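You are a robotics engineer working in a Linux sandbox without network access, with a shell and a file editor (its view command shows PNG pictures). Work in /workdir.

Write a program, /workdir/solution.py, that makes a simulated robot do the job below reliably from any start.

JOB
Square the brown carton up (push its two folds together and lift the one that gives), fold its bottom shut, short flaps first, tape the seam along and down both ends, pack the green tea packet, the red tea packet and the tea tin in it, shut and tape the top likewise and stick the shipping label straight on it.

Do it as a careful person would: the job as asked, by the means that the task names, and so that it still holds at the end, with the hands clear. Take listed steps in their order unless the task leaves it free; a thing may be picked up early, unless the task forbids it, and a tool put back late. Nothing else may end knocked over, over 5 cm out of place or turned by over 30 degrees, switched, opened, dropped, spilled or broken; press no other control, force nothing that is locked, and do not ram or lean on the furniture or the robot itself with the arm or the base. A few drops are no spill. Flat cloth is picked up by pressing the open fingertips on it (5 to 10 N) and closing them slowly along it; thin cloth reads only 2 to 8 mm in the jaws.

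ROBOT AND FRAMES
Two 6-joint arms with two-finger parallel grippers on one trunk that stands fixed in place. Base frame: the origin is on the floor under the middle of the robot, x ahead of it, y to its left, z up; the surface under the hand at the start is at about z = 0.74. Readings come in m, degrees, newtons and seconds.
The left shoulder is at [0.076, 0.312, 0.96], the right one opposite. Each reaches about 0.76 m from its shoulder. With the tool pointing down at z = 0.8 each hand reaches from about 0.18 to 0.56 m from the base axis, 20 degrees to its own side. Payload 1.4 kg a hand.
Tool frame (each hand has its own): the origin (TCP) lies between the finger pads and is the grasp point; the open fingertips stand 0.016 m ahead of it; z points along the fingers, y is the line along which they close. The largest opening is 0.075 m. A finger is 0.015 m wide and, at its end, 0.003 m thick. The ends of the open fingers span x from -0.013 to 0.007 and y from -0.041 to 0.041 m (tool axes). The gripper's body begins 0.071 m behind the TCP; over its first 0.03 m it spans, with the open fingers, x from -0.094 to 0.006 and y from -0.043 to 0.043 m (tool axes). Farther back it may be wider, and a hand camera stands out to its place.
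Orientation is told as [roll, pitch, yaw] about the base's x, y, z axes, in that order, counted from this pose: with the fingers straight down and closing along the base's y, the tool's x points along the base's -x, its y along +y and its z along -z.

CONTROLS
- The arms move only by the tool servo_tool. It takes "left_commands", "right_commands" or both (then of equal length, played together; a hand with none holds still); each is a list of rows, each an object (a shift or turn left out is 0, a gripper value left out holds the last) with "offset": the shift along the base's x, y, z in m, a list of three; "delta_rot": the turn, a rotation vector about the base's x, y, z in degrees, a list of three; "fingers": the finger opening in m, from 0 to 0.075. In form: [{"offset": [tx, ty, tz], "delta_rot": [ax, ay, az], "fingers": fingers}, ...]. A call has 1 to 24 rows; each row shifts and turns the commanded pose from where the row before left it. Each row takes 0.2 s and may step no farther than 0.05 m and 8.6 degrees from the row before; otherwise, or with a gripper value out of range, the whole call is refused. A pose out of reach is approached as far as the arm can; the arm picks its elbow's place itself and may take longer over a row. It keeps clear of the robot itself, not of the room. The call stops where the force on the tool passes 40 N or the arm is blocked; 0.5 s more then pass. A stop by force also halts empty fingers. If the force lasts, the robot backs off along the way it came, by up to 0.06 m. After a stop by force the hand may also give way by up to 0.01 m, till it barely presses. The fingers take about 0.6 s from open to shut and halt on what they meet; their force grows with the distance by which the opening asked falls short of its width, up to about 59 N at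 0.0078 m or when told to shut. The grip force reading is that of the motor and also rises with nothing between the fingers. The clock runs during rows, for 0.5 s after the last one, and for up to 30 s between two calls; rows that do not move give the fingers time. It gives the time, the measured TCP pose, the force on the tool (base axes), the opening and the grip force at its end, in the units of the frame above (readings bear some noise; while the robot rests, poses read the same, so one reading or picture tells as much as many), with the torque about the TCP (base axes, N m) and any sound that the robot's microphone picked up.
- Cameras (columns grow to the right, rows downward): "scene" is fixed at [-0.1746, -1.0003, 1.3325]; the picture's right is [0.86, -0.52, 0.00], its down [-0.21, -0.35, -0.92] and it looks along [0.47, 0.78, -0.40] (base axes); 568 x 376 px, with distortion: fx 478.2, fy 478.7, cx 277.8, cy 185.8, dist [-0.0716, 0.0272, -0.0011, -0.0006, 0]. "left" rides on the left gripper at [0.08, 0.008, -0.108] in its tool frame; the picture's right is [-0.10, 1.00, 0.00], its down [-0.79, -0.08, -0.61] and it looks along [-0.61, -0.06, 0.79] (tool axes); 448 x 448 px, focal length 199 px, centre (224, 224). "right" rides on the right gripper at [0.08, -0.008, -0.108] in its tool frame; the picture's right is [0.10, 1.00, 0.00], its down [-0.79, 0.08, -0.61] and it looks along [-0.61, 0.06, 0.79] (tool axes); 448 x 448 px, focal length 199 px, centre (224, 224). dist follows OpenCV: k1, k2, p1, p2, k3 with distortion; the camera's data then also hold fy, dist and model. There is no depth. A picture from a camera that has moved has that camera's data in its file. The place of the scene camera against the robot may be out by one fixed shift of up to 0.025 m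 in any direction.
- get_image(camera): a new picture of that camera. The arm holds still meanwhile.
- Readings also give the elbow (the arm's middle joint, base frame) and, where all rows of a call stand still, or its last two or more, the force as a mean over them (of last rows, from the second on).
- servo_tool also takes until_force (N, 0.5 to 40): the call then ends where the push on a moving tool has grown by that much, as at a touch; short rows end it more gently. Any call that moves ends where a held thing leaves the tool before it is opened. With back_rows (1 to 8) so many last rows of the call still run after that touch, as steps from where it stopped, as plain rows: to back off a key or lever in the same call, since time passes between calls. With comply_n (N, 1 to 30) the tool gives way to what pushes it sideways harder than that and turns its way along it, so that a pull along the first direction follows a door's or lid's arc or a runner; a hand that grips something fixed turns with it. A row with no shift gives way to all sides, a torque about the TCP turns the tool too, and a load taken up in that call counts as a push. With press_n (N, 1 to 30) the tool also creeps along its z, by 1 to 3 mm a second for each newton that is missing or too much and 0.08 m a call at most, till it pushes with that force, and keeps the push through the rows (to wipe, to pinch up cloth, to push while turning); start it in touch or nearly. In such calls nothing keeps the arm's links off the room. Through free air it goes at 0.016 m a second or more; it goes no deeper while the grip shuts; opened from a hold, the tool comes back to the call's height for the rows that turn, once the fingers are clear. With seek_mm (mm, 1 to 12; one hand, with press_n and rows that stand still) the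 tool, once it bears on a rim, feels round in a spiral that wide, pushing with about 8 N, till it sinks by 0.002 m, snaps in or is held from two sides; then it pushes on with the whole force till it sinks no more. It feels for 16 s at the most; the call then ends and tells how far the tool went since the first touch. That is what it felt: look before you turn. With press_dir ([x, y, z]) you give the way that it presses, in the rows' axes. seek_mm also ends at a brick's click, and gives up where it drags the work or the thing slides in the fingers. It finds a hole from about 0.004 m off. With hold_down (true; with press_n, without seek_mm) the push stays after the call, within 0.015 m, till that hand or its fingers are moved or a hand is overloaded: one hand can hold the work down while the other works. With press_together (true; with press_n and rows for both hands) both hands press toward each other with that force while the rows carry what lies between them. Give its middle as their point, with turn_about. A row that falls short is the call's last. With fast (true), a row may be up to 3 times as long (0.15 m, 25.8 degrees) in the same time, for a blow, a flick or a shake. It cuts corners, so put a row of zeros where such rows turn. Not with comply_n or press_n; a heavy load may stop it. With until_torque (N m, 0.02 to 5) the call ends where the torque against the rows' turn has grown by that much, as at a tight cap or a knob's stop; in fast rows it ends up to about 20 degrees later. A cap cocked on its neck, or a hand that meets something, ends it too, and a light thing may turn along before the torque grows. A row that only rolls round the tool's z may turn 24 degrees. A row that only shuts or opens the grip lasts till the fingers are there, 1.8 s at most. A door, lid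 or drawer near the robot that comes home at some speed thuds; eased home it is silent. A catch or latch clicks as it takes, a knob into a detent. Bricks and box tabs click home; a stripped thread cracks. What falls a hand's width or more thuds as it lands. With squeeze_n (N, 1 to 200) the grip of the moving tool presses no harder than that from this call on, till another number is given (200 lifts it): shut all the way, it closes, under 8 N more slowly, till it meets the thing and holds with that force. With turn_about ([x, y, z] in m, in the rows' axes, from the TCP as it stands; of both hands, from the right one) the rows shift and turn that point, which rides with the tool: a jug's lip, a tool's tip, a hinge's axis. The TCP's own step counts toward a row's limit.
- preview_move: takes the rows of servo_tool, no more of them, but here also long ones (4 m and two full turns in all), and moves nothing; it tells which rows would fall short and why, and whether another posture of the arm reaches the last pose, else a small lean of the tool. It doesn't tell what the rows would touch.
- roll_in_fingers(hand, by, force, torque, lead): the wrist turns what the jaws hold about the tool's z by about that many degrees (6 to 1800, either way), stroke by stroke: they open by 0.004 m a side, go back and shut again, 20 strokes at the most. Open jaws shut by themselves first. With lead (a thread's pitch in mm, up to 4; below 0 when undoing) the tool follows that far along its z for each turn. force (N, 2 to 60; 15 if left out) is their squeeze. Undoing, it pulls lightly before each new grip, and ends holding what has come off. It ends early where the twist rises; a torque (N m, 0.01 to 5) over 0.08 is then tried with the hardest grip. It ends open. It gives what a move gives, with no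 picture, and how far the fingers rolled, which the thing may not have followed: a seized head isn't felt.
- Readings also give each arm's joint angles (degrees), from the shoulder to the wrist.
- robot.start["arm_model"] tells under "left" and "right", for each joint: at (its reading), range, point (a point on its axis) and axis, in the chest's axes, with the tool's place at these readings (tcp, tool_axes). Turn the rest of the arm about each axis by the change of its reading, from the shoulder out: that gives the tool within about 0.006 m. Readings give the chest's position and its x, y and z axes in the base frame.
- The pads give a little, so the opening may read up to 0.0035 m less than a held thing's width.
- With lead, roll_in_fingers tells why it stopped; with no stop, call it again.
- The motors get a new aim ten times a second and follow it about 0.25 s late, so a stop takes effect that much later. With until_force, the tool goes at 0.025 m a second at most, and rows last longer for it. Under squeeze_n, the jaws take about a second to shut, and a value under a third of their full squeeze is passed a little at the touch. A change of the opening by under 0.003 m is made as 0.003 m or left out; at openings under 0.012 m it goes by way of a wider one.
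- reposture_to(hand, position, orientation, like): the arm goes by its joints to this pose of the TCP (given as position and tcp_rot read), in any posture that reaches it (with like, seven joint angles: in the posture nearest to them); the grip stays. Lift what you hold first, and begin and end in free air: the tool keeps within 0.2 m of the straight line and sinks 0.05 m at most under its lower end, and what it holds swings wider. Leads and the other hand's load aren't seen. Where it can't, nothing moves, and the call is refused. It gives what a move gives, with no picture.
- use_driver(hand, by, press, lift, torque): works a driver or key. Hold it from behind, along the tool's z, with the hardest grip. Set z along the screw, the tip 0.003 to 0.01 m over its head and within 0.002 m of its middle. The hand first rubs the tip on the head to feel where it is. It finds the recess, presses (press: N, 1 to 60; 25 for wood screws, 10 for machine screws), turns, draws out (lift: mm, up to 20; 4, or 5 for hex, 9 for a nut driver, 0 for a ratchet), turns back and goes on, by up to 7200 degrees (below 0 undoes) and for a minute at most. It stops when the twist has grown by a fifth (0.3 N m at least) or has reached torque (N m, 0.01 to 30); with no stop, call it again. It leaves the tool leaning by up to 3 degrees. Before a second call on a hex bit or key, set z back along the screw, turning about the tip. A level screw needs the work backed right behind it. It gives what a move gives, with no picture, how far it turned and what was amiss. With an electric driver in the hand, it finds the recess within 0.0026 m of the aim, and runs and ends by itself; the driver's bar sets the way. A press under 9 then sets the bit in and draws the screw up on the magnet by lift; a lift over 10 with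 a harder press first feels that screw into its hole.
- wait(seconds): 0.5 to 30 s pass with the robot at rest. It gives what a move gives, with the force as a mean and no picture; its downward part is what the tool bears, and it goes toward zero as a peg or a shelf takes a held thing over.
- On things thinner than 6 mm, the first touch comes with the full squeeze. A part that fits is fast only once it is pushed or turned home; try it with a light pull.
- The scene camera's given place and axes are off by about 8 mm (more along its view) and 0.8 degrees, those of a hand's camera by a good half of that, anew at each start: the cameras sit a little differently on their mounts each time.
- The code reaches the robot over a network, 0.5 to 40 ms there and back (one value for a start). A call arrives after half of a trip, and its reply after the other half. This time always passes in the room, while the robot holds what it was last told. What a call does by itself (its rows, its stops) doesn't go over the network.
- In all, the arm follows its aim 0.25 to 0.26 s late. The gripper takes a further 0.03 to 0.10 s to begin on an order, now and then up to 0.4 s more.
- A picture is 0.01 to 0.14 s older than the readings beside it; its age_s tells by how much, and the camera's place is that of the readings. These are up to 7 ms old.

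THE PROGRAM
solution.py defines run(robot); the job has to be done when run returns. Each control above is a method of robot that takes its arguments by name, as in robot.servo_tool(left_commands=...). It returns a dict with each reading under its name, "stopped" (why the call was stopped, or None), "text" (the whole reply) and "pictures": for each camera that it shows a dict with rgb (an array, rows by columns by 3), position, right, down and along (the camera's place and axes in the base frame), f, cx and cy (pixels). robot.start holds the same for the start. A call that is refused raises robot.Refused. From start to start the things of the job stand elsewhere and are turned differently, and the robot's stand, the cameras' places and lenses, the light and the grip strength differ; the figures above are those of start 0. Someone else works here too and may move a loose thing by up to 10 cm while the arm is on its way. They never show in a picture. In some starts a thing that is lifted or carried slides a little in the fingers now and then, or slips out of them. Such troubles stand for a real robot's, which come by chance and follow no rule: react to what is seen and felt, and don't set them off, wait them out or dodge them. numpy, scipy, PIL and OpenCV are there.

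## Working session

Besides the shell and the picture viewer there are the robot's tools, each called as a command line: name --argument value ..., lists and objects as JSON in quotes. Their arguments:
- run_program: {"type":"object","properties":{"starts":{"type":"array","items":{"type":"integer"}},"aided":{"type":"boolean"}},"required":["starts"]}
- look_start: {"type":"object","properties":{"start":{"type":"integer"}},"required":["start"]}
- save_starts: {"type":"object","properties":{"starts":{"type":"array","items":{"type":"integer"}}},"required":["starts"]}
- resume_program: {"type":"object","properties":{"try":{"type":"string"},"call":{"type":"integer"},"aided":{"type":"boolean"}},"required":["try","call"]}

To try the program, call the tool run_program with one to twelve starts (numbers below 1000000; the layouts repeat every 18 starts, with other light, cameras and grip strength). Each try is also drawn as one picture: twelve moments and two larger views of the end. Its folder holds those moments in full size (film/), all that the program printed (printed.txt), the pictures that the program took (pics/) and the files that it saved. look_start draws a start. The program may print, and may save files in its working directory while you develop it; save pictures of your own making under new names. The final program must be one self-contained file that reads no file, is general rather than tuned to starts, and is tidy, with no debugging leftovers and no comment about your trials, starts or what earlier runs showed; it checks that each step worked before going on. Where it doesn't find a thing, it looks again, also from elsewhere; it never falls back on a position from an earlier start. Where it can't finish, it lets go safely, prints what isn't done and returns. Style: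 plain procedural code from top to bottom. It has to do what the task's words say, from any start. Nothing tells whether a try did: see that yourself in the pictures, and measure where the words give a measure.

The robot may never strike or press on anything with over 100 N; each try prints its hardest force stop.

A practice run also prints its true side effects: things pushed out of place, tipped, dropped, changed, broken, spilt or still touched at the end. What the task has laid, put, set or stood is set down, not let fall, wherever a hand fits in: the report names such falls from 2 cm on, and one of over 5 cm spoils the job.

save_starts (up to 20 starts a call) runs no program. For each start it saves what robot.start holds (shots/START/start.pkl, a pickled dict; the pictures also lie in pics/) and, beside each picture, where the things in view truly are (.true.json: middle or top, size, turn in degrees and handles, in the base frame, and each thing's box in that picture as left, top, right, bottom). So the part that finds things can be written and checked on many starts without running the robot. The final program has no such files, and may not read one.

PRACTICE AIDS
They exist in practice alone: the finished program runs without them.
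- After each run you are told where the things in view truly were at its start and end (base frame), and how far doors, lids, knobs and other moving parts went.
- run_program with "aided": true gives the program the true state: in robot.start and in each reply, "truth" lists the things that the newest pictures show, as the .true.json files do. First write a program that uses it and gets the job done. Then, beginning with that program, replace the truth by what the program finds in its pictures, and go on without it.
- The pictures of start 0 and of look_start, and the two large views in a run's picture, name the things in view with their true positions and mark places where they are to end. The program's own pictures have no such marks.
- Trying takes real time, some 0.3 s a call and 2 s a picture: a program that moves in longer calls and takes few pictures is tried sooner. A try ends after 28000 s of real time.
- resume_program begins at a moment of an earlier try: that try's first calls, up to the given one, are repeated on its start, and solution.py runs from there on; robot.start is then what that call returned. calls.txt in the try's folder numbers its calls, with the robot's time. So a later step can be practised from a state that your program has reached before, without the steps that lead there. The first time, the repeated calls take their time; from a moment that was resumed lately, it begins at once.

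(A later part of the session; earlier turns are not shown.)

```bash
cd /workdir && cat src/5_survey.py && cat dev/spy.py dev/lg.sh dev/build.sh solution.py
```

```text
# ---------------------------------------------------------------- the first look round

def begin(robot):
    S.robot, S.reply, S.heard, S.mount = robot, robot.start, "", {}
    S.calibration, S.things, S.carried = np.zeros(40), {}, {}
    S.far, S.unknown = 0.56, [box((0.17, -2, 0), (2, 2, TABLE + 0.13))]
    S.tool = {hand: (FINGERTIP, EYE) for hand in SIDES}
    S.load = {hand: np.zeros((0, 4)) for hand in SIDES}
    S.opening, S.push = dict.fromkeys(SIDES, OPEN), dict.fromkeys(SIDES, 0 * Z)
    S.sent, S.joints, S.bias, S.trend, S.aim = {}, {}, {}, {}, {}
    for hand in SIDES:
        resume_from_reading(hand)
        make_view(hand, robot.start["pictures"][hand])


# For each hand: the y of the spot to look at, and the joint angles to look from.
TOUR = {"right": [(-0.55, (-35, -15, 95, 65, 90, 0)), (-0.5, (5, 0, 90, 70, 60, 60)), (-0.3, (-20, -10, 100, 60, 110, -50)),
                  (-0.2, (30, 10, 80, 70, 70, 90)), (-0.1, (15, -15, 100, 55, 100, 0)), (-0.1, (40, 15, 85, 65, 80, -80))],
        "left": [(0.1, (0, -10, 95, 65, 70, 0)), (0.0, (-35, 10, 85, 65, 100, 80)), (0.0, (-15, 15, 80, 70, 70, -70)),
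                 (-0.15, (-60, 0, 95, 55, 115, -20)), (-0.2, (-45, 25, 70, 60, 90, 40))]}


def tour():
    views = [snap(hand) for hand in SIDES]
    for hand, stops in TOUR.items():
        park(OTHER[hand])
        for y, near in stops:
            views.append(glance(hand, np.array([0.44, y, TABLE]), 0.42, np.array(near)))
            if len(views) == 3:
                views.append(snap("scene"))
    park("left")
    return views + [snap("scene")]


def doubt_of(name, place, twist):
    """How far off a thing that stands on the table may be."""
    doubt = np.zeros(len(S.things[name]))
    doubt[[0, 1, YAW]] = place, place, twist * (name != "tea tin")
    return doubt


def discover(name, views):
    """Looks for a thing all over the table. Gives how well the pictures bear it out."""
    if name == "carton":
        S.things[name] = np.r_[0.47, -0.2, TABLE + 0.006, 90, 0, 90, 2, np.zeros(8)]
    else:
        S.things[name] = np.array([0.47, -0.2, GUN_HEIGHT if name == "tape gun" else BOARD_TOP, 0, 0, 0])
    search(views, name, np.array([0.3, 0.55]), {"tea tin": 0, "tape gun": 180, "feeder": 180}.get(name, 90))
    return search(views, name, 0.012, 6) / len(views)


def recognise(views):
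    """Finds the things in the pictures and calibrates the arms and the cameras by them."""
    S.calibration, S.information, S.things = np.zeros(40), np.diag(CALIBRATION_DOUBT ** -2), {}
    for view in views:
        place_camera(view)
    for hand in SIDES:
        calibrate_mount(hand, [view for view in views if view.camera == hand])
    unlearned = S.calibration.copy(), S.information.copy()
    for name in ("carton", "feeder") + ITEMS:
        if discover(name, [view for view in views if view.camera == "scene"]) < 0.8:
            del S.things[name]
    for slack in (0.015, 0):
        for view in views:
            align(view, slack)
        S.calibration, S.information = unlearned
        found, _ = fit(views, {name: doubt_of(name, 0.05, 10) for name in S.things}, (6, 5, 4, 3, 3, 2), learn=True)
        if slack:
            for name in ("carton", "feeder", "tape gun") + ITEMS:
                discover(name, views)
            for board, name, offset in (("tea board", "feeder", [-0.07, 0, 0]), ("gun board", "tape gun", [-0.14, 0.048, 0])):
                state = S.things[name]
                S.things[board] = np.r_[(state[:3] + axes_of(state) @ offset)[:2], TABLE, state[3:]]
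                search(views, board, 0.045, 12)
    return found


def lay_out():
    """Notes the free stretch of the table between the two boards, and the place to work at."""
    tea, gun = corners(solids_of("tea board")), corners(solids_of("gun board"))
    S.near, S.far = min(tea[:, 0].min(), gun[:, 0].min()), max(tea[:, 0].max(), gun[:, 0].max()) + 0.015
    S.right_end, S.left_end = gun[:, 1].max(), tea[:, 1].min()
    S.unknown = [box((S.near - 0.02, tea[:, 1].max() + 0.02, 0), (2, 2, TABLE + 0.065))]
    S.spot = np.array([max(min(0.42, S.far - 0.2), S.near + 0.075), min(-0.16, S.left_end - 0.18), 0])
    S.gun_home = S.things["tape gun"].copy()


def survey():
    found = recognise(tour())
    if min(found.values()) < 0.3:
        S.calibration, S.things = np.zeros(40), {}
        raise Trouble(f"the {min(found, key=found.get)} was not found")
    lay_out()


# ---------------------------------------------------------------- looking again

def best_state(views, name, states, parts):
    """The state at which the pictures bear these parts of a thing out best."""
    others, scores = all_solids([name]) + ROBOT_BODY, []
    for state in states:
        solids = solids_of(name, state)
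        blockers = others + [solid for k, solid in enumerate(solids) if k not in parts]
        scores.append(sum(evidence(view, features(view, [solids[k] for k in parts], blockers), state[:3], np.zeros((1, 6)), 3)[0]
                          for view in views))
    return states[int(np.argmax(scores))].copy()


def locate(views, name):
    """Finds a thing where it was thought to be, or farther off if it fits clearly better there."""
    before = S.things[name].copy()
    search(views, name, 0.13, 45 * (name != "tea tin"))
    far_score, far_state = search(views, name, 0.01, 4 * (name != "tea tin")), S.things[name]
    S.things[name] = before
    if search(views, name, 0.015, 5 * (name != "tea tin")) < far_score - 0.15:
        S.things[name] = far_state


def measure(views, name, guesses, flaps):
    """Fits a thing to the pictures, the carton with some of its flaps. Tells whether it is well seen."""
    doubt, tried = doubt_of(name, 0.01, 3), []
    for guess in guesses:
        S.things[name] = guess.copy()
        tried.append((search(views, name, np.array([0.05, 0.09]), 15), S.things[name]))
    if tried:
        S.things[name] = max(tried, key=lambda pair: pair[0])[1]
    locate(views, name)
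    for flap in flaps:
        states = np.repeat([S.things[name]], 30, 0)
        states[:, flap] = np.linspace(-45, 100, 30)
        S.things[name] = best_state(views, name, states, [3 * ((flap - BOTTOM[0]) % 4) + 1 + (flap >= TOP[0])])
        doubt[flap] = 5
    if name == "carton":
        doubt[[2, WALLS]] = 0.002, 3
    landmarks = {other: doubt_of(other, 0.0007, 0.3) for other in S.things if other not in S.carried.values()}
    found, unsure = fit(views, landmarks | {name: doubt})
    if name == "carton":
        S.things[name] = resting(name, S.things[name])
    return found[name] > 0.3 and unsure[name][:2].max() < 0.002


def look(name, guesses=(), flaps=()):
    """Finds a thing again, if need be from elsewhere. Tells whether it and the hands stayed put."""
    before = S.things[name].copy()
    wait(0.5)
    views = [snap(camera) for camera in ("scene", *SIDES)]
    if measure(views, name, guesses, flaps):
        return np.linalg.norm(S.things[name][:2] - before[:2]) < 0.015 and abs(S.things[name][YAW] - before[YAW]) < 8
    for hand in ("right", "left"):
        if hand not in S.carried:
            S.things[name] = before.copy()
            views.append(glance(hand, corners(solids_of(name)).mean(0), 0.35))
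            if measure(views, name, guesses, flaps):
                return False
    S.things[name] = before
    raise Trouble(f"the {name} was not found")


def approach(plan, leeway, name="carton", tools=None):
    """Takes the hands to the first moment of a plan, and plans anew by a last look from there."""
    for _ in range(4):
        moments = plan()
        turn_hands(moments, leeway, tools)
        travel(moments[0])
        if look(name):
            return plan()
    raise Trouble(f"the {name} does not stay where it is")
"""dev wrapper: logs calls and truth"""
import sys,pickle,time,json,glob,os,traceback,numpy as np; sys.path.insert(0,'/workdir/dev')
import main as M
from main import *
np.set_printoptions(precision=4,suppress=True,linewidth=220)
def body_points(th):
    t=np.radians(th); d=0.15*np.array([-np.cos(t),np.sin(t),0]); A=np.array([.105,0,0]); B=-A; U=np.array([0,0,1.])
    mids=dict(front=0*A,right=B+d/2,back=d,left=A+d/2); out={}
    nrm=dict(front=-Y,back=Y,right=np.array([-np.sin(t),-np.cos(t),0]),left=np.array([np.sin(t),np.cos(t),0]))
    for k,m in mids.items():
        out[(k+' wall' if k!='front' else 'brown carton','centre')]=m+0.0017*nrm[k]
        hz=0.0505 if k in('front','back') else 0.047
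        out[(k+' top flap','pivot')]=m+0.0017*nrm[k]+hz*U; out[(k+' bottom flap','pivot')]=m+0.0017*nrm[k]-hz*U
    out[('right wall','pivot')]=B; out[('back wall','pivot')]=B+d; out[('left wall','pivot')]=A+d
    return out
def true_carton(T):
    try:
        th=T['left wall']['now'] if 'left wall' in T else T['right wall']['now'] if 'right wall' in T else 180-T['back wall']['now']
        B=body_points(th); ks=[k for k in B if k[0] in T]
        P=np.array([B[k] for k in ks]); Q=np.array([T[k[0]][k[1]] for k in ks])
        R=Rotation.align_vectors(Q-Q.mean(0),P-P.mean(0))[0].as_matrix(); o=Q.mean(0)-R@P.mean(0)
        c=o+R@(B[('back wall','centre')]-[0,0.0017,0])/2
        fl=[T.get(f'{w} {e} flap',{}).get('now',np.nan) for e in ('bottom','top') for w in ('front','back','left','right')]
        return np.r_[c,Rotation.from_matrix(R).as_euler('xyz',degrees=True),th,fl]
    except Exception as e: return None
def fmt(s):
    if s is None: return '?'
    o='(%.0f %.0f %.0f) r%.0f p%.0f y%.1f'%(*(np.array(s[:3])*1000),s[3]%360 if s[3]%360<350 else s[3]%360-360,s[4],s[5])
    if len(s)>6: o+=' w%.1f ['%s[6]+' '.join('%.0f'%x for x in s[7:11])+'|'+' '.join('%.0f'%x for x in s[11:])+']'
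    return o
NAMES={'tape gun':'red tape gun','label':'shipping label','feeder':'shipping label'}
class Spy:
    def __init__(s,robot):
        s.r=robot; s.start=robot.start; s.Refused=robot.Refused; s.truth={}; s.all={}; s.n=0; s.t=robot.start.get('t',0)
        s.f=open('notes.txt','w',buffering=1); s.g=open('log.txt','w',buffering=1); s.take(robot.start)
    def take(s,r):
        if r.get('truth'):
            s.truth={t['name'].replace('brown carton ',''):t for t in r['truth']}; s.all.update(s.truth)
        if 't' in r: s.t=r['t']
        return r
    def note(s,*a): print(f'[{s.n} {s.t:.0f}s]',*a,file=s.f); print(f'[{s.n} {s.t:.0f}s] ##',*a,file=s.g)
    def true(s,name):
        if name=='carton': return fmt(true_carton(s.truth))
        t=s.truth.get(NAMES.get(name,name))
        if not t: return '?'
        return '(%.0f %.0f %.0f) y%s t%s'%(*(np.array(t['centre'])*1000),t.get('yaw'),t.get('tilt'))+(' h%s'%(np.array(t['handles'][0])*1000).round() if t.get('handles') else '')
    def __getattr__(s,k):
        def call(**kw):
            r=s.take(getattr(s.r,k)(**kw)); s.n+=1
            if r.get('stopped') and 'until_force' not in kw: s.note('  STOP',r['stopped'][:110])
            if r.get('heard'): s.note('  HEARD',str(r['heard'])[:80])
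            try:
                if k!='get_image':
                    old=S.reply; S.reply=r; fr=[f.name for f in traceback.extract_stack() if f.filename.endswith('main.py')]
                    o=[]
                    for h in SIDES:
                        if h+'_commands' in kw:
                            p,R=where(h); o.append('%s e=%s/%.0f F=%s g%.0f'%(h[0],((p-S.aim[h].point)*1000).round().astype(int),np.linalg.norm(turn_between(R,S.aim[h].axes)),np.round(r[h+'_contact_force']).astype(int),r[h+'_finger_gap']*1000))
                    S.reply=old
                    print(f'[{s.n} {s.t:.0f}s]','/'.join(x for x in fr if x not in ('do','play','send','run'))[-34:],*o,s.true('carton'),*[s.true(n) for n in S.carried.values()],file=s.g)
                else: print(f'[{s.n}] pic',kw['camera'],file=s.g)
            except Exception as e: print('log?',repr(e),file=s.g)
            return r
        return call
    def save(s,k):
        D={a:b for a,b in vars(S).items() if a not in('robot','reply')}
        pickle.dump(dict(S=D,k=k,n=s.n,all=s.all,p=np.r_[S.reply['left_position'],S.reply['right_position']]),open(f'state_{s.t:.1f}_{s.n}_{k}.pkl','wb'))
def wrap_fn(name,after):
    f=getattr(M,name)
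    def g(*a,**k):
        t=time.process_time(); r=f(*a,**k); after(r,time.process_time()-t,*a,**k); return r
    setattr(M,name,g)
def slim(v): return SimpleNamespace(**{k:x for k,x in vars(v).items() if k not in('shade','maps','free','lens')},lens={k:x for k,x in v.lens.items() if k!='rgb'})
def instrument(spy):
    f=M.measure
    def keep(views,*a,**k):
        pickle.dump(dict(S={a:b for a,b in vars(S).items() if a not in('robot','reply')},views=[slim(v) for v in views],a=a,k=k,truth=spy.truth),open(f'look_{spy.n}.pkl','wb'))
        return f(views,*a,**k)
    M.measure=keep
    wrap_fn('measure',lambda r,dt,views,name,*a,**k: spy.note('  look',name,r,'%.2f'%S.found if hasattr(S,'found') else '',fmt(S.things[name]),'TRUE',spy.true(name),'cpu%.0f'%dt))
    wrap_fn('adapt',lambda r,dt,*a,**k: spy.note('  adapt %.1f'%r[0],'cpu%.0f'%dt) if r[0]>3 else None)
    wrap_fn('fit',lambda r,dt,views,doubts,*a,**k: setattr(S,'found',min(r[0][n] for n in doubts if doubts[n][0]>0.005)) if any(d[0]>0.005 for d in doubts.values()) else None)
def go(robot,first=None,last=99):
    spy=Spy(robot); k0=0
    if spy.t>0:
        p=np.r_[robot.start['left_position'],robot.start['right_position']]; best=(9,None,None)
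        for f in sorted(glob.glob('/workdir/runs/*/state_*.pkl')):
            if abs(float(os.path.basename(f).split('_')[1])-spy.t)<3:
                D=pickle.load(open(f,'rb')); e=np.abs(D['p']-p).max()
                if e<=best[0]: best=(e,f,D)
        assert best[0]<0.004,best[:2]
        D=best[2]; begin(spy); vars(S).update(D['S']); S.robot,S.reply=spy,robot.start; k0=D['k']; spy.n=D['n']; spy.all={**D['all'],**spy.all}; spy.note('resumed',best[1])
    else: begin(spy)
    instrument(spy)
    M.print=lambda *a:(spy.note('PRINT',*a),print(*a))
    for k,(name,step) in enumerate(STEPS):
        if k<(k0 if first is None else first) or k>last: continue
        spy.note('=== step',k,name)
        try: ok=do(name,step)
        except Exception: spy.note(traceback.format_exc()); raise
        if not ok: spy.note('FAILED'); break
        S.reply=spy.wait(seconds=0.5); spy.save(k+1)
    spy.get_image(camera='scene'); spy.note('end',spy.true('carton'))
#!/bin/sh
# lg.sh run pattern [n] [keep flaps]: log lines from the first match of pattern on
grep -v " pic \|/wait\|settle\|follow" /workdir/runs/$1/log.txt | awk "/$2/{f=1} f" | sed 's/ p-\?0 / /g; s/^\(\[[0-9]*\) [0-9]*s\] [a-z_/]*\/\([a-z_]*\)\/move /\1] \2 /; s/^\(\[[0-9]*\) [0-9]*s\]/\1]/; s/  */ /g; s/\[ /[/g; s/ g0 / /g; s/(the readings.*//; s/; the commanded.*//' | if [ -z "$4" ]; then sed 's/\[[-0-9nan ]*|[-0-9nan ]*\]//g'; else cat; fi | cut -c1-170 | head -${3:-20}
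#!/bin/sh
cat /workdir/src/[0-9]*.py > /workdir/dev/main.py
import sys; sys.path.insert(0,'/workdir/dev')
import spy
def run(robot): spy.go(robot)
```

```bash
cd /workdir && cat src/3_vision.py
```

```text
# ---------------------------------------------------------------- pictures

def camera_pose(view, calibration):
    errors = calibration[SLOTS[view.camera]]
    if view.camera == "scene":
        return view.given[0] + errors[:3], turn(errors[3:]) @ view.given[1]
    _, tcp, axes = arm(view.camera, view.joints, errors)
    place, frame = S.mount[view.camera]
    return tcp + axes @ (place + errors[11:14]), axes @ turn(errors[14:]) @ frame


def place_camera(view):
    """Sets a picture's eye and axes from the calibration and the picture's own small error."""
    eye, axes = camera_pose(view, S.calibration)
    view.eye, view.axes = eye + view.error[:3], turn(view.error[3:]) @ axes


def camera_slopes(view):
    """How the camera's place and turn change with the calibration."""
    eye, axes = camera_pose(view, S.calibration)
    slopes = np.zeros((6, 40))
    for k in range(40)[SLOTS[view.camera]]:
        moved, turned = camera_pose(view, S.calibration + 1e-4 * np.eye(40)[k])
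        slopes[:, k] = np.r_[moved - eye, turn_between(axes, turned)] / 1e-4
    return slopes


def project(view, points):
    local = (points - view.eye) @ view.axes
    depth = np.maximum(local[..., 2], 0.01)
    x, y, lens = local[..., 0] / depth, local[..., 1] / depth, view.lens
    if lens.get("dist") is not None:
        k1, k2, p1, p2, k3 = lens["dist"]
        square = np.minimum(x * x + y * y, 2)
        scale = 1 + square * (k1 + square * (k2 + square * k3))
        x, y = (x * scale + 2 * p1 * x * y + p2 * (square + 2 * x * x), y * scale + p1 * (square + 2 * y * y) + 2 * p2 * x * y)
    return np.stack([lens["f"] * x + lens["cx"] - 0.5, lens.get("fy", lens["f"]) * y + lens["cy"] - 0.5], -1)


def pixel(image, places, *layer):
    x = np.clip(places[..., 0] + 0.5, 0, image.shape[1] - 1).astype(int)
    y = np.clip(places[..., 1] + 0.5, 0, image.shape[0] - 1).astype(int)
    return image[(y, x) + layer]


def mask_robot(view):
    """Marks the part of a picture that shows neither arm."""
    free = np.zeros(view.rgb.shape[:2], np.uint8)
    free[4:-4, 4:-4] = 1
    for hand, (joints, opening) in view.arms.items():
        if hand == view.camera:
            _, tcp, axes = arm(hand, joints)
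            finger = np.array([(0.009, -0.002, 0.019), (0.009, 0.006, 0.019), (-0.011, -0.002, 0.019), (0.012, 0.026, -0.052),
                               (0.012, 0.026, -0.07), (0.012, -0.002, -0.07), (-0.07, -0.002, -0.07)]) + opening / 2 * Y
            for side in (-1, 1):
                cv2.fillConvexPoly(free, cv2.convexHull(project(view, tcp + finger * [1, side, 1] @ axes.T).astype(np.int32)), 0)
            continue
        balls = arm_balls(hand, joints, opening)
        balls = np.vstack([balls[:len(hand_balls(0))], balls[-11:], [np.r_[FEET[hand] - k * Z, 0.05] for k in (-0.03, 0.02, 0.08)]])
        for ball, place in zip(balls, project(view, balls[:, :3])):
            depth = (ball[:3] - view.eye) @ view.axes[:, 2]
            if depth > 0.04:
                cv2.circle(free, (int(place[0]), int(place[1])), int(view.lens["f"] * (ball[3] + 0.006) / depth), 0, -1)
    view.free = free > 0


def make_view(camera, picture):
    rgb = picture["rgb"] if camera == "scene" else picture["rgb"][:290]
    shade = np.log(cv2.GaussianBlur(rgb.astype(np.float32), (0, 0), 0.7) + 12)
    grey = shade.mean(2, keepdims=True)
    axes = Rotation.from_matrix(np.array([picture[k] for k in ("right", "down", "along")]).T).as_matrix()
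    view = SimpleNamespace(camera=camera, rgb=rgb, lens=picture, given=(np.array(picture["position"]), axes),
                           shade=0.7 * grey + 2 * (shade - grey), error=np.zeros(6), maps={},
                           arms={hand: (read_joints(hand), S.reply[hand + "_finger_gap"]) for hand in SIDES})
    if camera != "scene":
        tcp, tool = reading(camera)
        place, frame = S.mount.setdefault(camera, (tool.T @ (view.given[0] - tcp), tool.T @ axes))
        view.joints = solve(camera, view.given[0] - axes @ frame.T @ place, axes @ frame.T, NOMINAL)[0]
    place_camera(view)
    mask_robot(view)
    return view


def snap(camera):
    return make_view(camera, S.robot.get_image(camera=camera)["pictures"][camera])


def ramp(value, low, high):
    return np.clip((value - low) / (high - low), 0, 1)


def colour_map(view, colour):
    """How well each pixel fits a colour, from 0 to 1."""
    if colour not in view.maps:
        hue, depth, light = cv2.split(cv2.cvtColor(cv2.blur(view.rgb.astype(np.float32) / 255, (3, 3)), cv2.COLOR_RGB2HSV))
        if colour == "black":
            fits = ramp(light, 0.45, 0.3) * ramp(depth, 0.6, 0.45)
        elif colour == "white":
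            fits = ramp(light, 0.45, 0.65) * ramp(depth, 0.25, 0.15)
        else:
            middle, width, least = {"card": (32, 12, 0.3), "tape": (30, 12, 0.6), "yellow": (53, 10, 0.42),
                                    "red": (0, 14, 0.35), "green": (130, 35, 0.3)}[colour]
            fits = ramp(np.abs(wrap(hue - middle)), width + 4, width - 4) * ramp(depth, least - 0.08, least + 0.08) * ramp(light, 0.1, 0.2)
        view.maps[colour] = fits.astype(np.float16)
    return view.maps[colour]


def edge_map(view, blur):
    """How near each pixel is to an edge, from 0 to 255, for eight directions of the edge."""
    if blur not in view.maps:
        across, down = (cv2.Sobel(view.shade, cv2.CV_32F, k, 1 - k, scale=0.25) for k in (1, 0))
        rise = [np.linalg.norm(swing(down, -across, 22.5 * k), axis=2).astype(np.float32) for k in range(8)]
        reach = np.ones((int(blur) // 2 * 2 + 1,) * 2, np.uint8)
        edges = [(255 * ramp(rise[k] - 2 * rise[k - 4], 0.03, 0.13)).astype(np.uint8) for k in range(8)]
        view.maps[blur] = np.dstack([cv2.GaussianBlur(cv2.dilate(edge, reach), (0, 0), blur / 2) for edge in edges])
    return view.maps[blur]


def normals(view, points, directions):
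    places = project(view, points)
    return places, unit((project(view, points + 0.001 * directions) - places)[..., ::-1] * [-1, 1] + 1e-9)


def edge_steps(view, places, normal, reach):
    """The picture's contrast along each normal, at every half pixel within reach."""
    steps = np.arange(-reach - 1, reach + 1.1, 0.5)
    line = places[:, None] + steps[:, None] * normal[:, None]
    shade = sum(cv2.remap(view.shade, (line + k * normal[:, None, ::-1] * [1, -1]).astype(np.float32), None,
                          cv2.INTER_LINEAR, borderMode=cv2.BORDER_REPLICATE) for k in (-1.5, 0, 1.5)) / 3
    return steps[2:-2], np.linalg.norm(shade[:, 4:] - shade[:, :-4], axis=2)


def match_edges(view, points, directions, reach):
    """The pixels from each point to the picture's edge, their weights, and pixels per m moved."""
    places, normal = normals(view, points, directions)
    steps, contrast = edge_steps(view, places, normal, reach + 1)
    before, middle, after = contrast[:, :-2], contrast[:, 1:-1], contrast[:, 2:]
    merit = (middle >= before) * (middle > after) * np.minimum(middle, 0.25) * np.exp(-1.4 * (steps[1:-1] / reach) ** 2)
    best = np.arange(len(points)), merit.argmax(1)
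    miss = steps[1:-1][best[1]] + np.clip((after - before)[best] / ((2 * middle - before - after)[best] + 1e-9), -1, 1) / 4
    weight = ramp(middle[best], 0.04, 0.12) * (merit[best] > 0) / (1 + (miss / (0.35 * reach)) ** 2)
    slopes = np.stack([((project(view, points + 1e-4 * axis) - places) * normal).sum(1) / 1e-4 for axis in EYE], 1)
    return miss, weight, slopes


def in_sight(view, points, solids):
    sight = pixel(view.free, project(view, points))
    sight[sight] = ~hidden(view.eye, points[sight], solids + ROBOT_BODY)
    return sight


# ---------------------------------------------------------------- finding things

def features(view, solids, blockers, most=120):
    """The edge points that a picture should show, and points inside the solids by colour."""
    points, directions = outline(solids)
    shown = np.flatnonzero(~hidden(view.eye, points, solids + blockers))
    shown = shown[::len(shown) // most + 1]
    patches = {}
    for s in solids:
        if s.colour:
            inner = s.centre + (rim(s.half, s.round)[:, :3] * 0.75) @ s.axes.T
            patches[s.colour] = np.vstack([patches.get(s.colour, inner[:0]), inner[~hidden(view.eye, inner, blockers + [b for b in solids if b.colour != s.colour])]])
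    return points[shown], directions[shown], {colour: p[::len(p) * 3 // most + 1] for colour, p in patches.items() if len(p)}


def evidence(view, feature, pivot, moves, blur):
    """How well a picture bears each move (shift and turn about a pivot) of the features out."""
    points, directions, patches = feature
    turns = np.swapaxes(turn(moves[:, 3:]), 1, 2).astype(np.float32)
    shifts = (pivot + moves[:, None, :3]).astype(np.float32)
    places, normal = normals(view, (points - pivot) @ turns + shifts, directions @ turns)
    direction = np.round(heading(normal) / 22.5 - 4).astype(int) % 8
    score = ((pixel(edge_map(view, blur), places, direction) / 255 - 0.25) * pixel(view.free, places)).sum(1) / max(len(points), 40)
    for colour, inner in patches.items():
        places = project(view, (inner - pivot) @ turns + shifts)
        score += ((pixel(colour_map(view, colour), places) - 0.45) * pixel(view.free, places)).sum(1) / max(len(inner), 15) / len(patches)
    return score


def anneal(score, moves, fine):
    """The best move: tries the given ones, then ever closer round the best of them."""
    random = np.random.default_rng(0)
    for blur, scale, keep in ((8, 4, 24), (6, 2, 12), (4, 1, 6), (2, 0.5, 3), (2, 0, 1)):
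        scores = np.concatenate([score(part, blur) for part in np.array_split(moves, len(moves) // 500 + 1)])
        best = moves[np.argsort(-scores)[:keep]]
        moves = np.vstack([best, np.repeat(best, 12 + 120 // keep, 0) + scale * fine * random.normal(size=(keep * (12 + 120 // keep), 6))])
    return best[0], scores.max()


def search(views, name, reach, twist):
    """Looks for a thing on the table, within a reach and a turn of where it is thought to be."""
    state = S.things[name]
    blockers = all_solids([name]) + ROBOT_BODY if np.max(reach) < 0.05 else []
    shown = [(view, features(view, solids_of(name), blockers)) for view in views]
    moves = np.random.default_rng(0).uniform(-1, 1, (int(300 + 12000 * np.max(reach)), 6)) * np.r_[reach * np.ones(2), 0, 0, 0, twist]
    moves[0] = 0
    move, score = anneal(lambda moves, blur: sum(evidence(view, feature, state[:3], moves, blur) for view, feature in shown),
                         moves, np.array([0.0025, 0.0025, 0, 0, 0, min(twist / 4, 2)]))
    state[:6] += move
    return score


def align(view, slack=0):
    """Turns and shifts a picture's camera till the known things fit; they may be off by `slack`."""
    view.error = np.zeros(6)
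    place_camera(view)
    slopes = camera_slopes(view)
    spread = slopes @ np.linalg.inv(S.information) @ slopes.T + np.diag(PICTURE_DOUBT ** 2 + [slack ** 2, slack ** 2, 0, 0, 0, 0])
    shown = [features(view, solids_of(name), all_solids([name]), 70) for name in S.things]
    moves = np.random.default_rng(0).multivariate_normal(np.zeros(6), spread, 1500)
    view.error = -anneal(lambda moves, blur: sum(evidence(view, feature, view.eye, moves, blur) for feature in shown),
                         moves, np.minimum(np.sqrt(np.diag(spread)) / 4, [0.0015] * 3 + [0.3] * 3))[0]
    place_camera(view)
    mask_robot(view)


PICTURE_DOUBT = np.array([0.0012] * 3 + [0.22] * 3)


def fit(views, doubts, reaches=(4, 3, 3, 2, 2), learn=False):
    """Fits things to the pictures' edges; `doubts` tells how far off each one's state may be.

    Gives for each thing the share of its edges that was found and how unsure its state stays.
    With `learn` the calibration keeps what the pictures tell about it."""
    free = [(name, k) for name, doubt in doubts.items() for k in np.flatnonzero(doubt)]
    first = 40 + len(free)
    size = first + 6 * len(views)
    calibration = S.calibration.copy()
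    for view in views:
        eye, axes = camera_pose(view, calibration)
        view.error = np.r_[view.eye - eye, turn_between(axes, view.axes)]
    offset = np.r_[np.zeros(first), np.concatenate([view.error for view in views])]
    slopes = [camera_slopes(view) for view in views]
    for reach in reaches:
        doubt = [[doubts[name][k] for name, k in free]]
        for view in views:
            stray = np.sqrt(1 + np.mean((view.error / PICTURE_DOUBT) ** 2) / 2)
            doubt.append(PICTURE_DOUBT * (0.1 if view.camera == "scene" else stray))
        normal = np.diag(np.r_[np.zeros(40), np.concatenate(doubt) ** -2.0])
        normal[:40, :40] = S.information
        pull = -normal @ offset
        solids, found = all_solids(), {}
        for view in views:
            place_camera(view)
        for name in doubts:
            points, directions = outline(solids_of(name))
            columns = [40 + i for i, (owner, _) in enumerate(free) if owner == name]
            motion = np.zeros((len(points), 3, len(columns)))
            for i, k in enumerate(np.flatnonzero(doubts[name])):
                nudged = S.things[name] + 1e-4 * np.eye(len(S.things[name]))[k]
                motion[:, :, i] = (outline(solids_of(name, nudged))[0] - points) / 1e-4
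            weights = [np.zeros(5)]
            for i, view in enumerate(views):
                sight = in_sight(view, points, solids)
                if sight.any():
                    miss, weight, slope = match_edges(view, points[sight], directions[sight], reach)
                    camera = -np.hstack([slope, np.radians(np.cross(points[sight] - view.eye, slope))])
                    rows = np.hstack([camera @ slopes[i], np.einsum("ni,nik->nk", slope, motion[sight]), camera])
                    used = np.r_[0:40, columns, first + 6 * i:first + 6 * i + 6].astype(int)
                    normal[np.ix_(used, used)] += rows.T @ (weight[:, None] * rows)
                    pull[used] += rows.T @ (weight * miss)
                    weights.append(weight)
            found[name] = np.concatenate(weights).mean()
        step = np.linalg.solve(normal, pull)
        offset += step
        S.calibration = calibration + offset[:40]
        for (name, k), change in zip(free, step[40:]):
            S.things[name][k] += change
        for view, error in zip(views, offset[first:].reshape(-1, 6)):
            view.error = error
    for view in views:
        place_camera(view)
    spread = np.linalg.inv(normal)
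    unsure = {name: np.zeros(len(doubt)) for name, doubt in doubts.items()}
    for i, (name, k) in enumerate(free):
        unsure[name][k] = np.sqrt(spread[40 + i, 40 + i])
    if learn:
        S.information = np.linalg.inv(spread[:40, :40] + np.diag((0.02 * CALIBRATION_DOUBT) ** 2))
    else:
        S.calibration = calibration
    return found, unsure


def calibrate_mount(hand, views):
    """Finds how a hand's camera sits from the edges of its own fingers."""
    lines = np.array([[(7, 2.6, 16), (8.5, 6.4, -12.1)], [(8.5, 6.4, -12.1), (9.8, 22.5, -53.5)], [(-7.2, 0, 13.3), (-33.1, 0, -24.4)]]) / 1000
    share = np.linspace(0.1, 0.9, 16)[:, None, None]
    finger = (lines[:, 0] + share * (lines[:, 1] - lines[:, 0])).reshape(-1, 3) + views[0].arms[hand][1] / 2 * Y
    points = np.vstack([finger, finger * [1, -1, 1]])
    directions = np.tile(unit(lines[:, 1] - lines[:, 0]), (32, 1)) * np.repeat([[1, 1, 1], [1, -1, 1]], 48, 0)
    slots = slice(SLOTS[hand].start + 11, SLOTS[hand].stop)
    errors, prior = np.zeros(6), np.diag(CALIBRATION_DOUBT[slots] ** -2)
    for reach in (40, 15, 4, 3, 2, 2):
        eye, axes = S.mount[hand][0] + errors[:3], turn(errors[3:]) @ S.mount[hand][1]
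        views = [SimpleNamespace(shade=view.shade, lens=view.lens, eye=eye, axes=axes) for view in views]
        matches = [match_edges(view, points, directions, reach) for view in views]
        rows = -np.hstack([matches[0][2], np.radians(np.cross(points - eye, matches[0][2]))])
        if reach > 4:
            contrast = np.mean([np.minimum(edge_steps(view, *normals(view, points, directions), reach)[1], 0.4) for view in views], 0)
            shifts = np.random.default_rng(0).normal(size=(6000, 3)) * reach * 0.00016
            steps = np.clip(2 * (shifts @ rows[:, :3].T + reach) + 0.5, 0, 4 * reach).astype(int)
            errors[:3] += shifts[cv2.blur(contrast, (9, 1))[np.arange(len(points)), steps].mean(1).argmax()]
        else:
            normal = prior + np.mean([rows.T @ (weight[:, None] * rows) for _, weight, _ in matches], 0)
            errors += np.linalg.solve(normal, np.mean([rows.T @ (weight * miss) for miss, weight, _ in matches], 0) - prior @ errors)
    S.calibration[slots] = errors
    S.information[slots, slots] = np.linalg.inv(np.linalg.inv(normal) + np.diag([0.0006 ** 2] * 3 + [0.2 ** 2] * 3))
```

```bash
cd /workdir && ls runs | tail -8 && ls runs/053_start5 runs/053_start4 && cat runs/053_start5/notes.txt | cut -c1-220 | tail -40
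```

```text
050_start9
051_start4
051_start5
051_start9
052_start4
052_start5
053_start4
053_start5
runs/053_start4:
calls.txt
film
film.png
log.txt
look_100.pkl
look_106.pkl
look_132.pkl
look_139.pkl
look_174.pkl
look_179.pkl
look_185.pkl
look_198.pkl
look_205.pkl
look_218.pkl
look_225.pkl
look_241.pkl
look_247.pkl
look_264.pkl
look_270.pkl
look_48.pkl
look_55.pkl
look_66.pkl
look_72.pkl
look_83.pkl
look_89.pkl
notes.txt
pics
printed.txt
solution.py
state_183.7_133_2.pkl
state_293.9_175_3.pkl
state_324.8_199_4.pkl
state_371.6_219_5.pkl
state_90.4_44_1.pkl

runs/053_start5:
calls.txt
film
film.png
log.txt
look_105.pkl
look_125.pkl
look_131.pkl
look_158.pkl
look_48.pkl
look_55.pkl
look_66.pkl
look_72.pkl
look_98.pkl
notes.txt
pics
printed.txt
solution.py
state_154.4_99_2.pkl
state_91.5_44_1.pkl
[0 0s] === step 0 find the things
[44 92s] === step 1 push the carton's folds together
[48 93s]   look carton True 0.47 (506 -192 746) r90 p0 y96.9 w2.0 [0 0 0 0|0 0 0 0] TRUE (503 -193 746) r90 p0 y96.8 w2.0 [0 0 nan -0|nan nan nan nan] cpu2
[55 106s]   look carton True 0.41 (505 -192 746) r90 p0 y96.9 w2.2 [0 0 0 0|0 0 0 0] TRUE (504 -193 746) r90 p-0 y96.7 w2.0 [0 0 0 -0|nan 0 0 -0] cpu1
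[66 116s]   look carton True 0.40 (425 -187 746) r90 p0 y90.1 w2.2 [0 0 0 0|0 0 0 0] TRUE (423 -188 746) r90 p-0 y89.7 w2.0 [0 0 0 0|0 0 0 nan] cpu1
[72 124s]   look carton True 0.44 (427 -187 746) r90 p0 y89.6 w2.0 [0 0 0 0|0 0 0 0] TRUE (423 -188 746) r90 p-0 y89.7 w2.0 [0 0 0 0|nan nan 0 -0] cpu1
[98 151s]   look carton True 0.49 (430 -167 777) r90 p0 y91.2 w26.4 [0 0 0 0|0 0 0 0] TRUE (427 -169 777) r90 p0 y90.7 w26.6 [0 0 0 -0|nan nan 0 nan] cpu2
[99 154s] === step 2 square the carton up
[99 154s]   adapt 11.3 cpu1
[105 160s]   look carton True 0.45 (430 -167 777) r90 p0 y91.1 w26.4 [0 0 0 0|0 0 0 0] TRUE (427 -169 777) r90 p0 y90.7 w26.6 [0 0 0 -0|nan 0 0 -0] cpu1
[119 177s]   STOP stopped in row 8 (left hand): the force on the tool passed its limit at 40 N (the readings are from after the 
[119 177s] PRINT Could not square the carton up: the arm was stopped: stopped in row 8 (left hand): the force on the tool passed its limit at 40 N (the readings are from after the stop); the commanded pose is now the mea
[125 181s]   look carton True 0.50 (429 -175 785) r90 p0 y92.2 w33.6 [0 0 0 0|0 0 0 0] TRUE (427 -176 785) r90 p-0 y92.1 w33.3 [0 0 -0 -0|0 0 0 nan] cpu2
[131 189s]   look carton True 0.50 (429 -173 785) r90 p0 y92.3 w33.7 [0 0 0 0|0 0 0 0] TRUE (427 -176 785) r90 p-0 y92.0 w33.3 [0 0 -0 -0|nan 0 0 -0] cpu1
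[152 219s]   STOP stopped in row 3 (right hand): the force on the tool passed its limit at 51 N (the readings are from after the
[152 219s] PRINT Could not square the carton up: the arm was stopped: stopped in row 3 (right hand): the force on the tool passed its limit at 51 N (the readings are from after the stop); the commanded pose is now the me
[158 223s]   look carton True 0.43 (428 -165 815) r90 p0 y87.5 w107.8 [0 0 0 0|0 0 0 0] TRUE (425 -167 815) r90 p-0 y87.0 w108.6 [0 0 -0 -0|1 0 nan -0] cpu2
[158 223s] PRINT Could not square the carton up: the carton is not square.
[159 226s] FAILED
[160 226s] end (424 -192 819) r90 p-0 y87.0 w88.1 [0 0 -0 -0|1 0 nan -0]
```

```bash
cd /workdir && sh dev/lg.sh 053_start5 "step 2" 20; sh dev/lg.sh 053_start4 "step 2" 36
```

```text
[99] ## === step 2 square the carton up
[99] ## adapt 11.3 cpu1
[105] ## look carton True 0.45 (430 -167 777) r90 y91.1 w26.4  TRUE (427 -169 777) r90 y90.7 w26.6  cpu1
[106] come_down l e=[-2 1 1]/1 F=[0 1 1] r e=[-2 1 1]/1 F=[0 0 2] g70 (427 -169 777) r90 y90.7 w26.6 
[110] come_down l e=[-3 4 0]/1 F=[0 2 11] r e=[0 -1 2]/0 F=[0 0 1] g70 (427 -169 777) r90 y90.7 w26.6 
[111] raise_walls l e=[-4 -1 1]/1 F=[0 2 6] r e=[-3 1 -1]/1 F=[3 -8 1] g70 (427 -162 775) r90 y90.3 w24.5 
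[112] raise_walls l e=[-5 -4 2]/2 F=[-5 10 4] r e=[-2 4 1]/1 F=[-2 -12 5] g71 (428 -159 780) r90 y90.6 w29.2 
[113] raise_walls l e=[-4 -3 1]/1 F=[6 4 6] r e=[-1 2 0]/1 F=[0 -11 8] g72 (428 -148 796) r90 y90.7 w43.7 
[114] raise_walls l e=[-4 -2 1]/1 F=[-3 5 6] r e=[-1 2 2]/1 F=[0 -10 11] g72 (428 -132 809) r90 y90.7 w60.1 
[115] raise_walls l e=[-4 -1 1]/1 F=[4 2 8] r e=[-1 4 3]/1 F=[-1 -7 12] g72 (428 -116 816) r90 p-1 y90.7 w73.5 
[116] raise_walls l e=[-4 -1 1]/1 F=[-1 5 6] r e=[-1 3 2]/1 F=[-5 -6 6] g72 (428 -105 819) r90 y90.7 w83.2 
[117] raise_walls l e=[-2 -7 5]/2 F=[6 1 -3] r e=[2 2 -1]/1 F=[0 -3 4] g72 (431 -107 818) r90 y90.9 w84.9 
[118] raise_walls l e=[-2 -7 6]/1 F=[-6 8 0] r e=[2 0 -1]/1 F=[3 -6 6] g71 (431 -108 818) r90 y90.8 w84.1 
[119] ## STOP stopped in row 8 (left hand): the force on the tool passed its limit at 40 N 
[119] raise_walls l e=[-1 15 -5]/6 F=[-2 1 -1] r e=[2 9 -2]/1 F=[0 -1 5] g71 (433 -172 818) r90 y90.1 w83.6 
[119] ## PRINT Could not square the carton up: the arm was stopped: stopped in row 8 (left hand): the force on the tool passed its limit at 40 N 
[120] back_off l e=[-3 14 0]/1 F=[4 -3 -2] r e=[0 -15 -1]/0 F=[-4 0 0] g70 (432 -174 818) r90 p2 y90.5 w69.9 
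[121] back_off l e=[-10 14 48]/1 F=[3 -3 -3] r e=[-9 -11 47]/1 F=[0 0 -2] g70 (427 -176 785) r90 y92.0 w33.3 
[125] ## look carton True 0.50 (429 -175 785) r90 y92.2 w33.6  TRUE (427 -176 785) r90 y92.1 w33.3  cpu2
[131] ## look carton True 0.50 (429 -173 785) r90 y92.3 w33.7  TRUE (427 -176 785) r90 y92.0 w33.3  cpu1
[133] ## === step 2 square the carton up
[133] ## adapt 14.7 cpu2
[139] ## look carton True 0.45 (459 -368 775) r90 y86.5 w25.2  TRUE (452 -369 775) r90 y85.7 w25.1  cpu1
[140] come_down l e=[-2 1 0]/1 F=[0 0 2] r e=[-2 3 1]/1 F=[-1 0 2] g70 (452 -369 775) r90 y85.7 w25.1 
[144] come_down l e=[-4 6 -1]/2 F=[-5 7 16] r e=[2 -1 4]/0 F=[-1 0 1] g70 (452 -369 775) r90 y85.7 w25.1 
[145] raise_walls l e=[-6 -2 1]/2 F=[1 0 12] r e=[-2 -3 -1]/1 F=[2 -9 1] g70 (455 -363 773) r90 y85.8 w22.6 
[146] raise_walls l e=[-7 -5 3]/2 F=[-5 14 5] r e=[3 1 0]/1 F=[-2 -16 4] g71 (457 -360 778) r90 y86.6 w27.3 
[147] raise_walls l e=[-8 -4 2]/2 F=[-6 12 6] r e=[3 0 2]/1 F=[-1 -14 9] g71 (459 -349 795) r90 y86.9 w43.1 
[148] raise_walls l e=[-7 -3 2]/2 F=[-5 9 7] r e=[1 -2 3]/1 F=[1 -12 12] g72 (460 -334 808) r90 y86.8 w58.7 
[149] raise_walls l e=[-7 -3 2]/2 F=[-6 9 7] r e=[0 4 5]/1 F=[3 -8 12] g71 (460 -316 816) r90 p-1 y86.8 w74.2 
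[150] raise_walls l e=[-7 -3 1]/2 F=[-6 11 6] r e=[1 0 3]/1 F=[1 -9 12] g73 (461 -306 819) r90 y86.8 w82.7 
[151] raise_walls l e=[-4 -7 5]/2 F=[3 2 -6] r e=[-2 0 1]/1 F=[-4 -4 3] g72 (460 -307 819) r90 y85.9 w83.3 
[152] raise_walls l e=[-2 -8 7]/1 F=[-8 16 1] r e=[1 -1 1]/1 F=[3 -8 5] g72 (462 -308 818) r90 y86.5 w83.2 
[153] raise_walls l e=[3 -11 5]/2 F=[-5 9 1] r e=[-7 8 0]/2 F=[-4 0 2] g70 (454 -378 818) r90 y83.2 w94.7 
[154] raise_walls l e=[3 -16 11]/3 F=[1 1 2] r e=[-6 5 -1]/2 F=[3 -3 4] g70 (455 -372 816) r90 y82.9 w104.0 
[155] raise_walls l e=[3 -16 11]/3 F=[-4 7 1] r e=[-3 2 -2]/1 F=[3 -3 4] g70 (457 -367 815) r90 y83.6 w109.0 
[156] crease r e=[-5 -3 -4]/1 F=[-1 1 14] g71 (457 -366 814) r90 y83.6 w110.1 
[157] crease l e=[3 -11 -1]/2 F=[5 -8 0] (457 -365 813) r90 y83.6 w111.1 
[158] withdraw l e=[5 -2 -14]/3 F=[4 -6 -1] (457 -365 813) r90 y83.6 w111.2 
[161] raise_walls r e=[-4 -4 -7]/1 F=[5 1 6] g71 (458 -353 807) r90 y83.6 w121.9 
[162] raise_walls r e=[-2 -9 -8]/2 F=[4 0 3] g70 (459 -342 799) r90 y83.6 w132.1 
[163] raise_walls r e=[-1 -15 2]/2 F=[-5 -9 26] g70 (462 -337 796) r90 y83.6 w135.1 
[164] raise_walls r e=[-2 -10 -4]/1 F=[-6 -9 32] g70 (464 -334 796) r90 y83.4 w135.1 
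[167] crease r e=[3 7 -2]/3 F=[-5 3 3] g70 (463 -364 816) r90 y83.2 w104.4 
[168] crease r e=[8 -3 -5]/2 F=[0 0 1] g70 (462 -379 818) r90 y83.5 w93.2 
[174] ## look carton True 0.51 (468 -378 818) r90 y84.0 w92.6  TRUE (462 -379 818) r90 y83.5 w93.0  cpu2
[175] (462 -379 818) r90 y83.5 w93.0 
[175] ## === step 3 turn its bottom up
[179] ## look carton True 0.52 (468 -378 818) r90 y84.0 w93.1  TRUE (462 -379 818) r90 y83.5 w93.0  cpu1
[185] ## look carton True 0.49 (468 -378 818) r90 y84.0 w92.6  TRUE (462 -379 818) r90 y83.5 w93.0  cpu1
[186] <lambda>/turn_over/carry/move l e=[-2 1 -1]/1 F=[-2 4 2] r e=[-2 1 -3]/1 F=[0 0 1] (462 -379 818) r90 y83.5 w93.0 
[190] <lambda>/turn_over/carry/move l e=[0 -4 7]/2 F=[-2 12 5] r e=[4 -2 2]/1 F=[-1 -9 -2] (465 -383 819) r90 y83.8 w91.4 
[191] <lambda>/turn_over/carry/move l e=[1 -3 1]/1 F=[-7 9 -1] r e=[4 1 3]/1 F=[-4 1 -1] (467 -336 889) r191 p-1 y89.1 w91.3 
[192] <lambda>/turn_over/carry/move l e=[-5 -3 -5]/2 F=[3 0 1] r e=[-4 1 0]/1 F=[0 -6 2] (460 -335 867) r180 y87.3 w92.5 
[193] <lambda>/turn_over/carry/move l e=[3 -1 -8]/2 F=[6 -6 -1] r e=[-4 -1 0]/1 F=[-5 5 -2] (460 -336 866) r180 y87.3 w92.9 
[194] <lambda>/turn_over/carry/move l e=[1 -3 -8]/2 F=[3 -3 1] r e=[-5 0 -6]/2 F=[3 -3 1] (460 -336 866) r180 y87.3 w92.9 
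```

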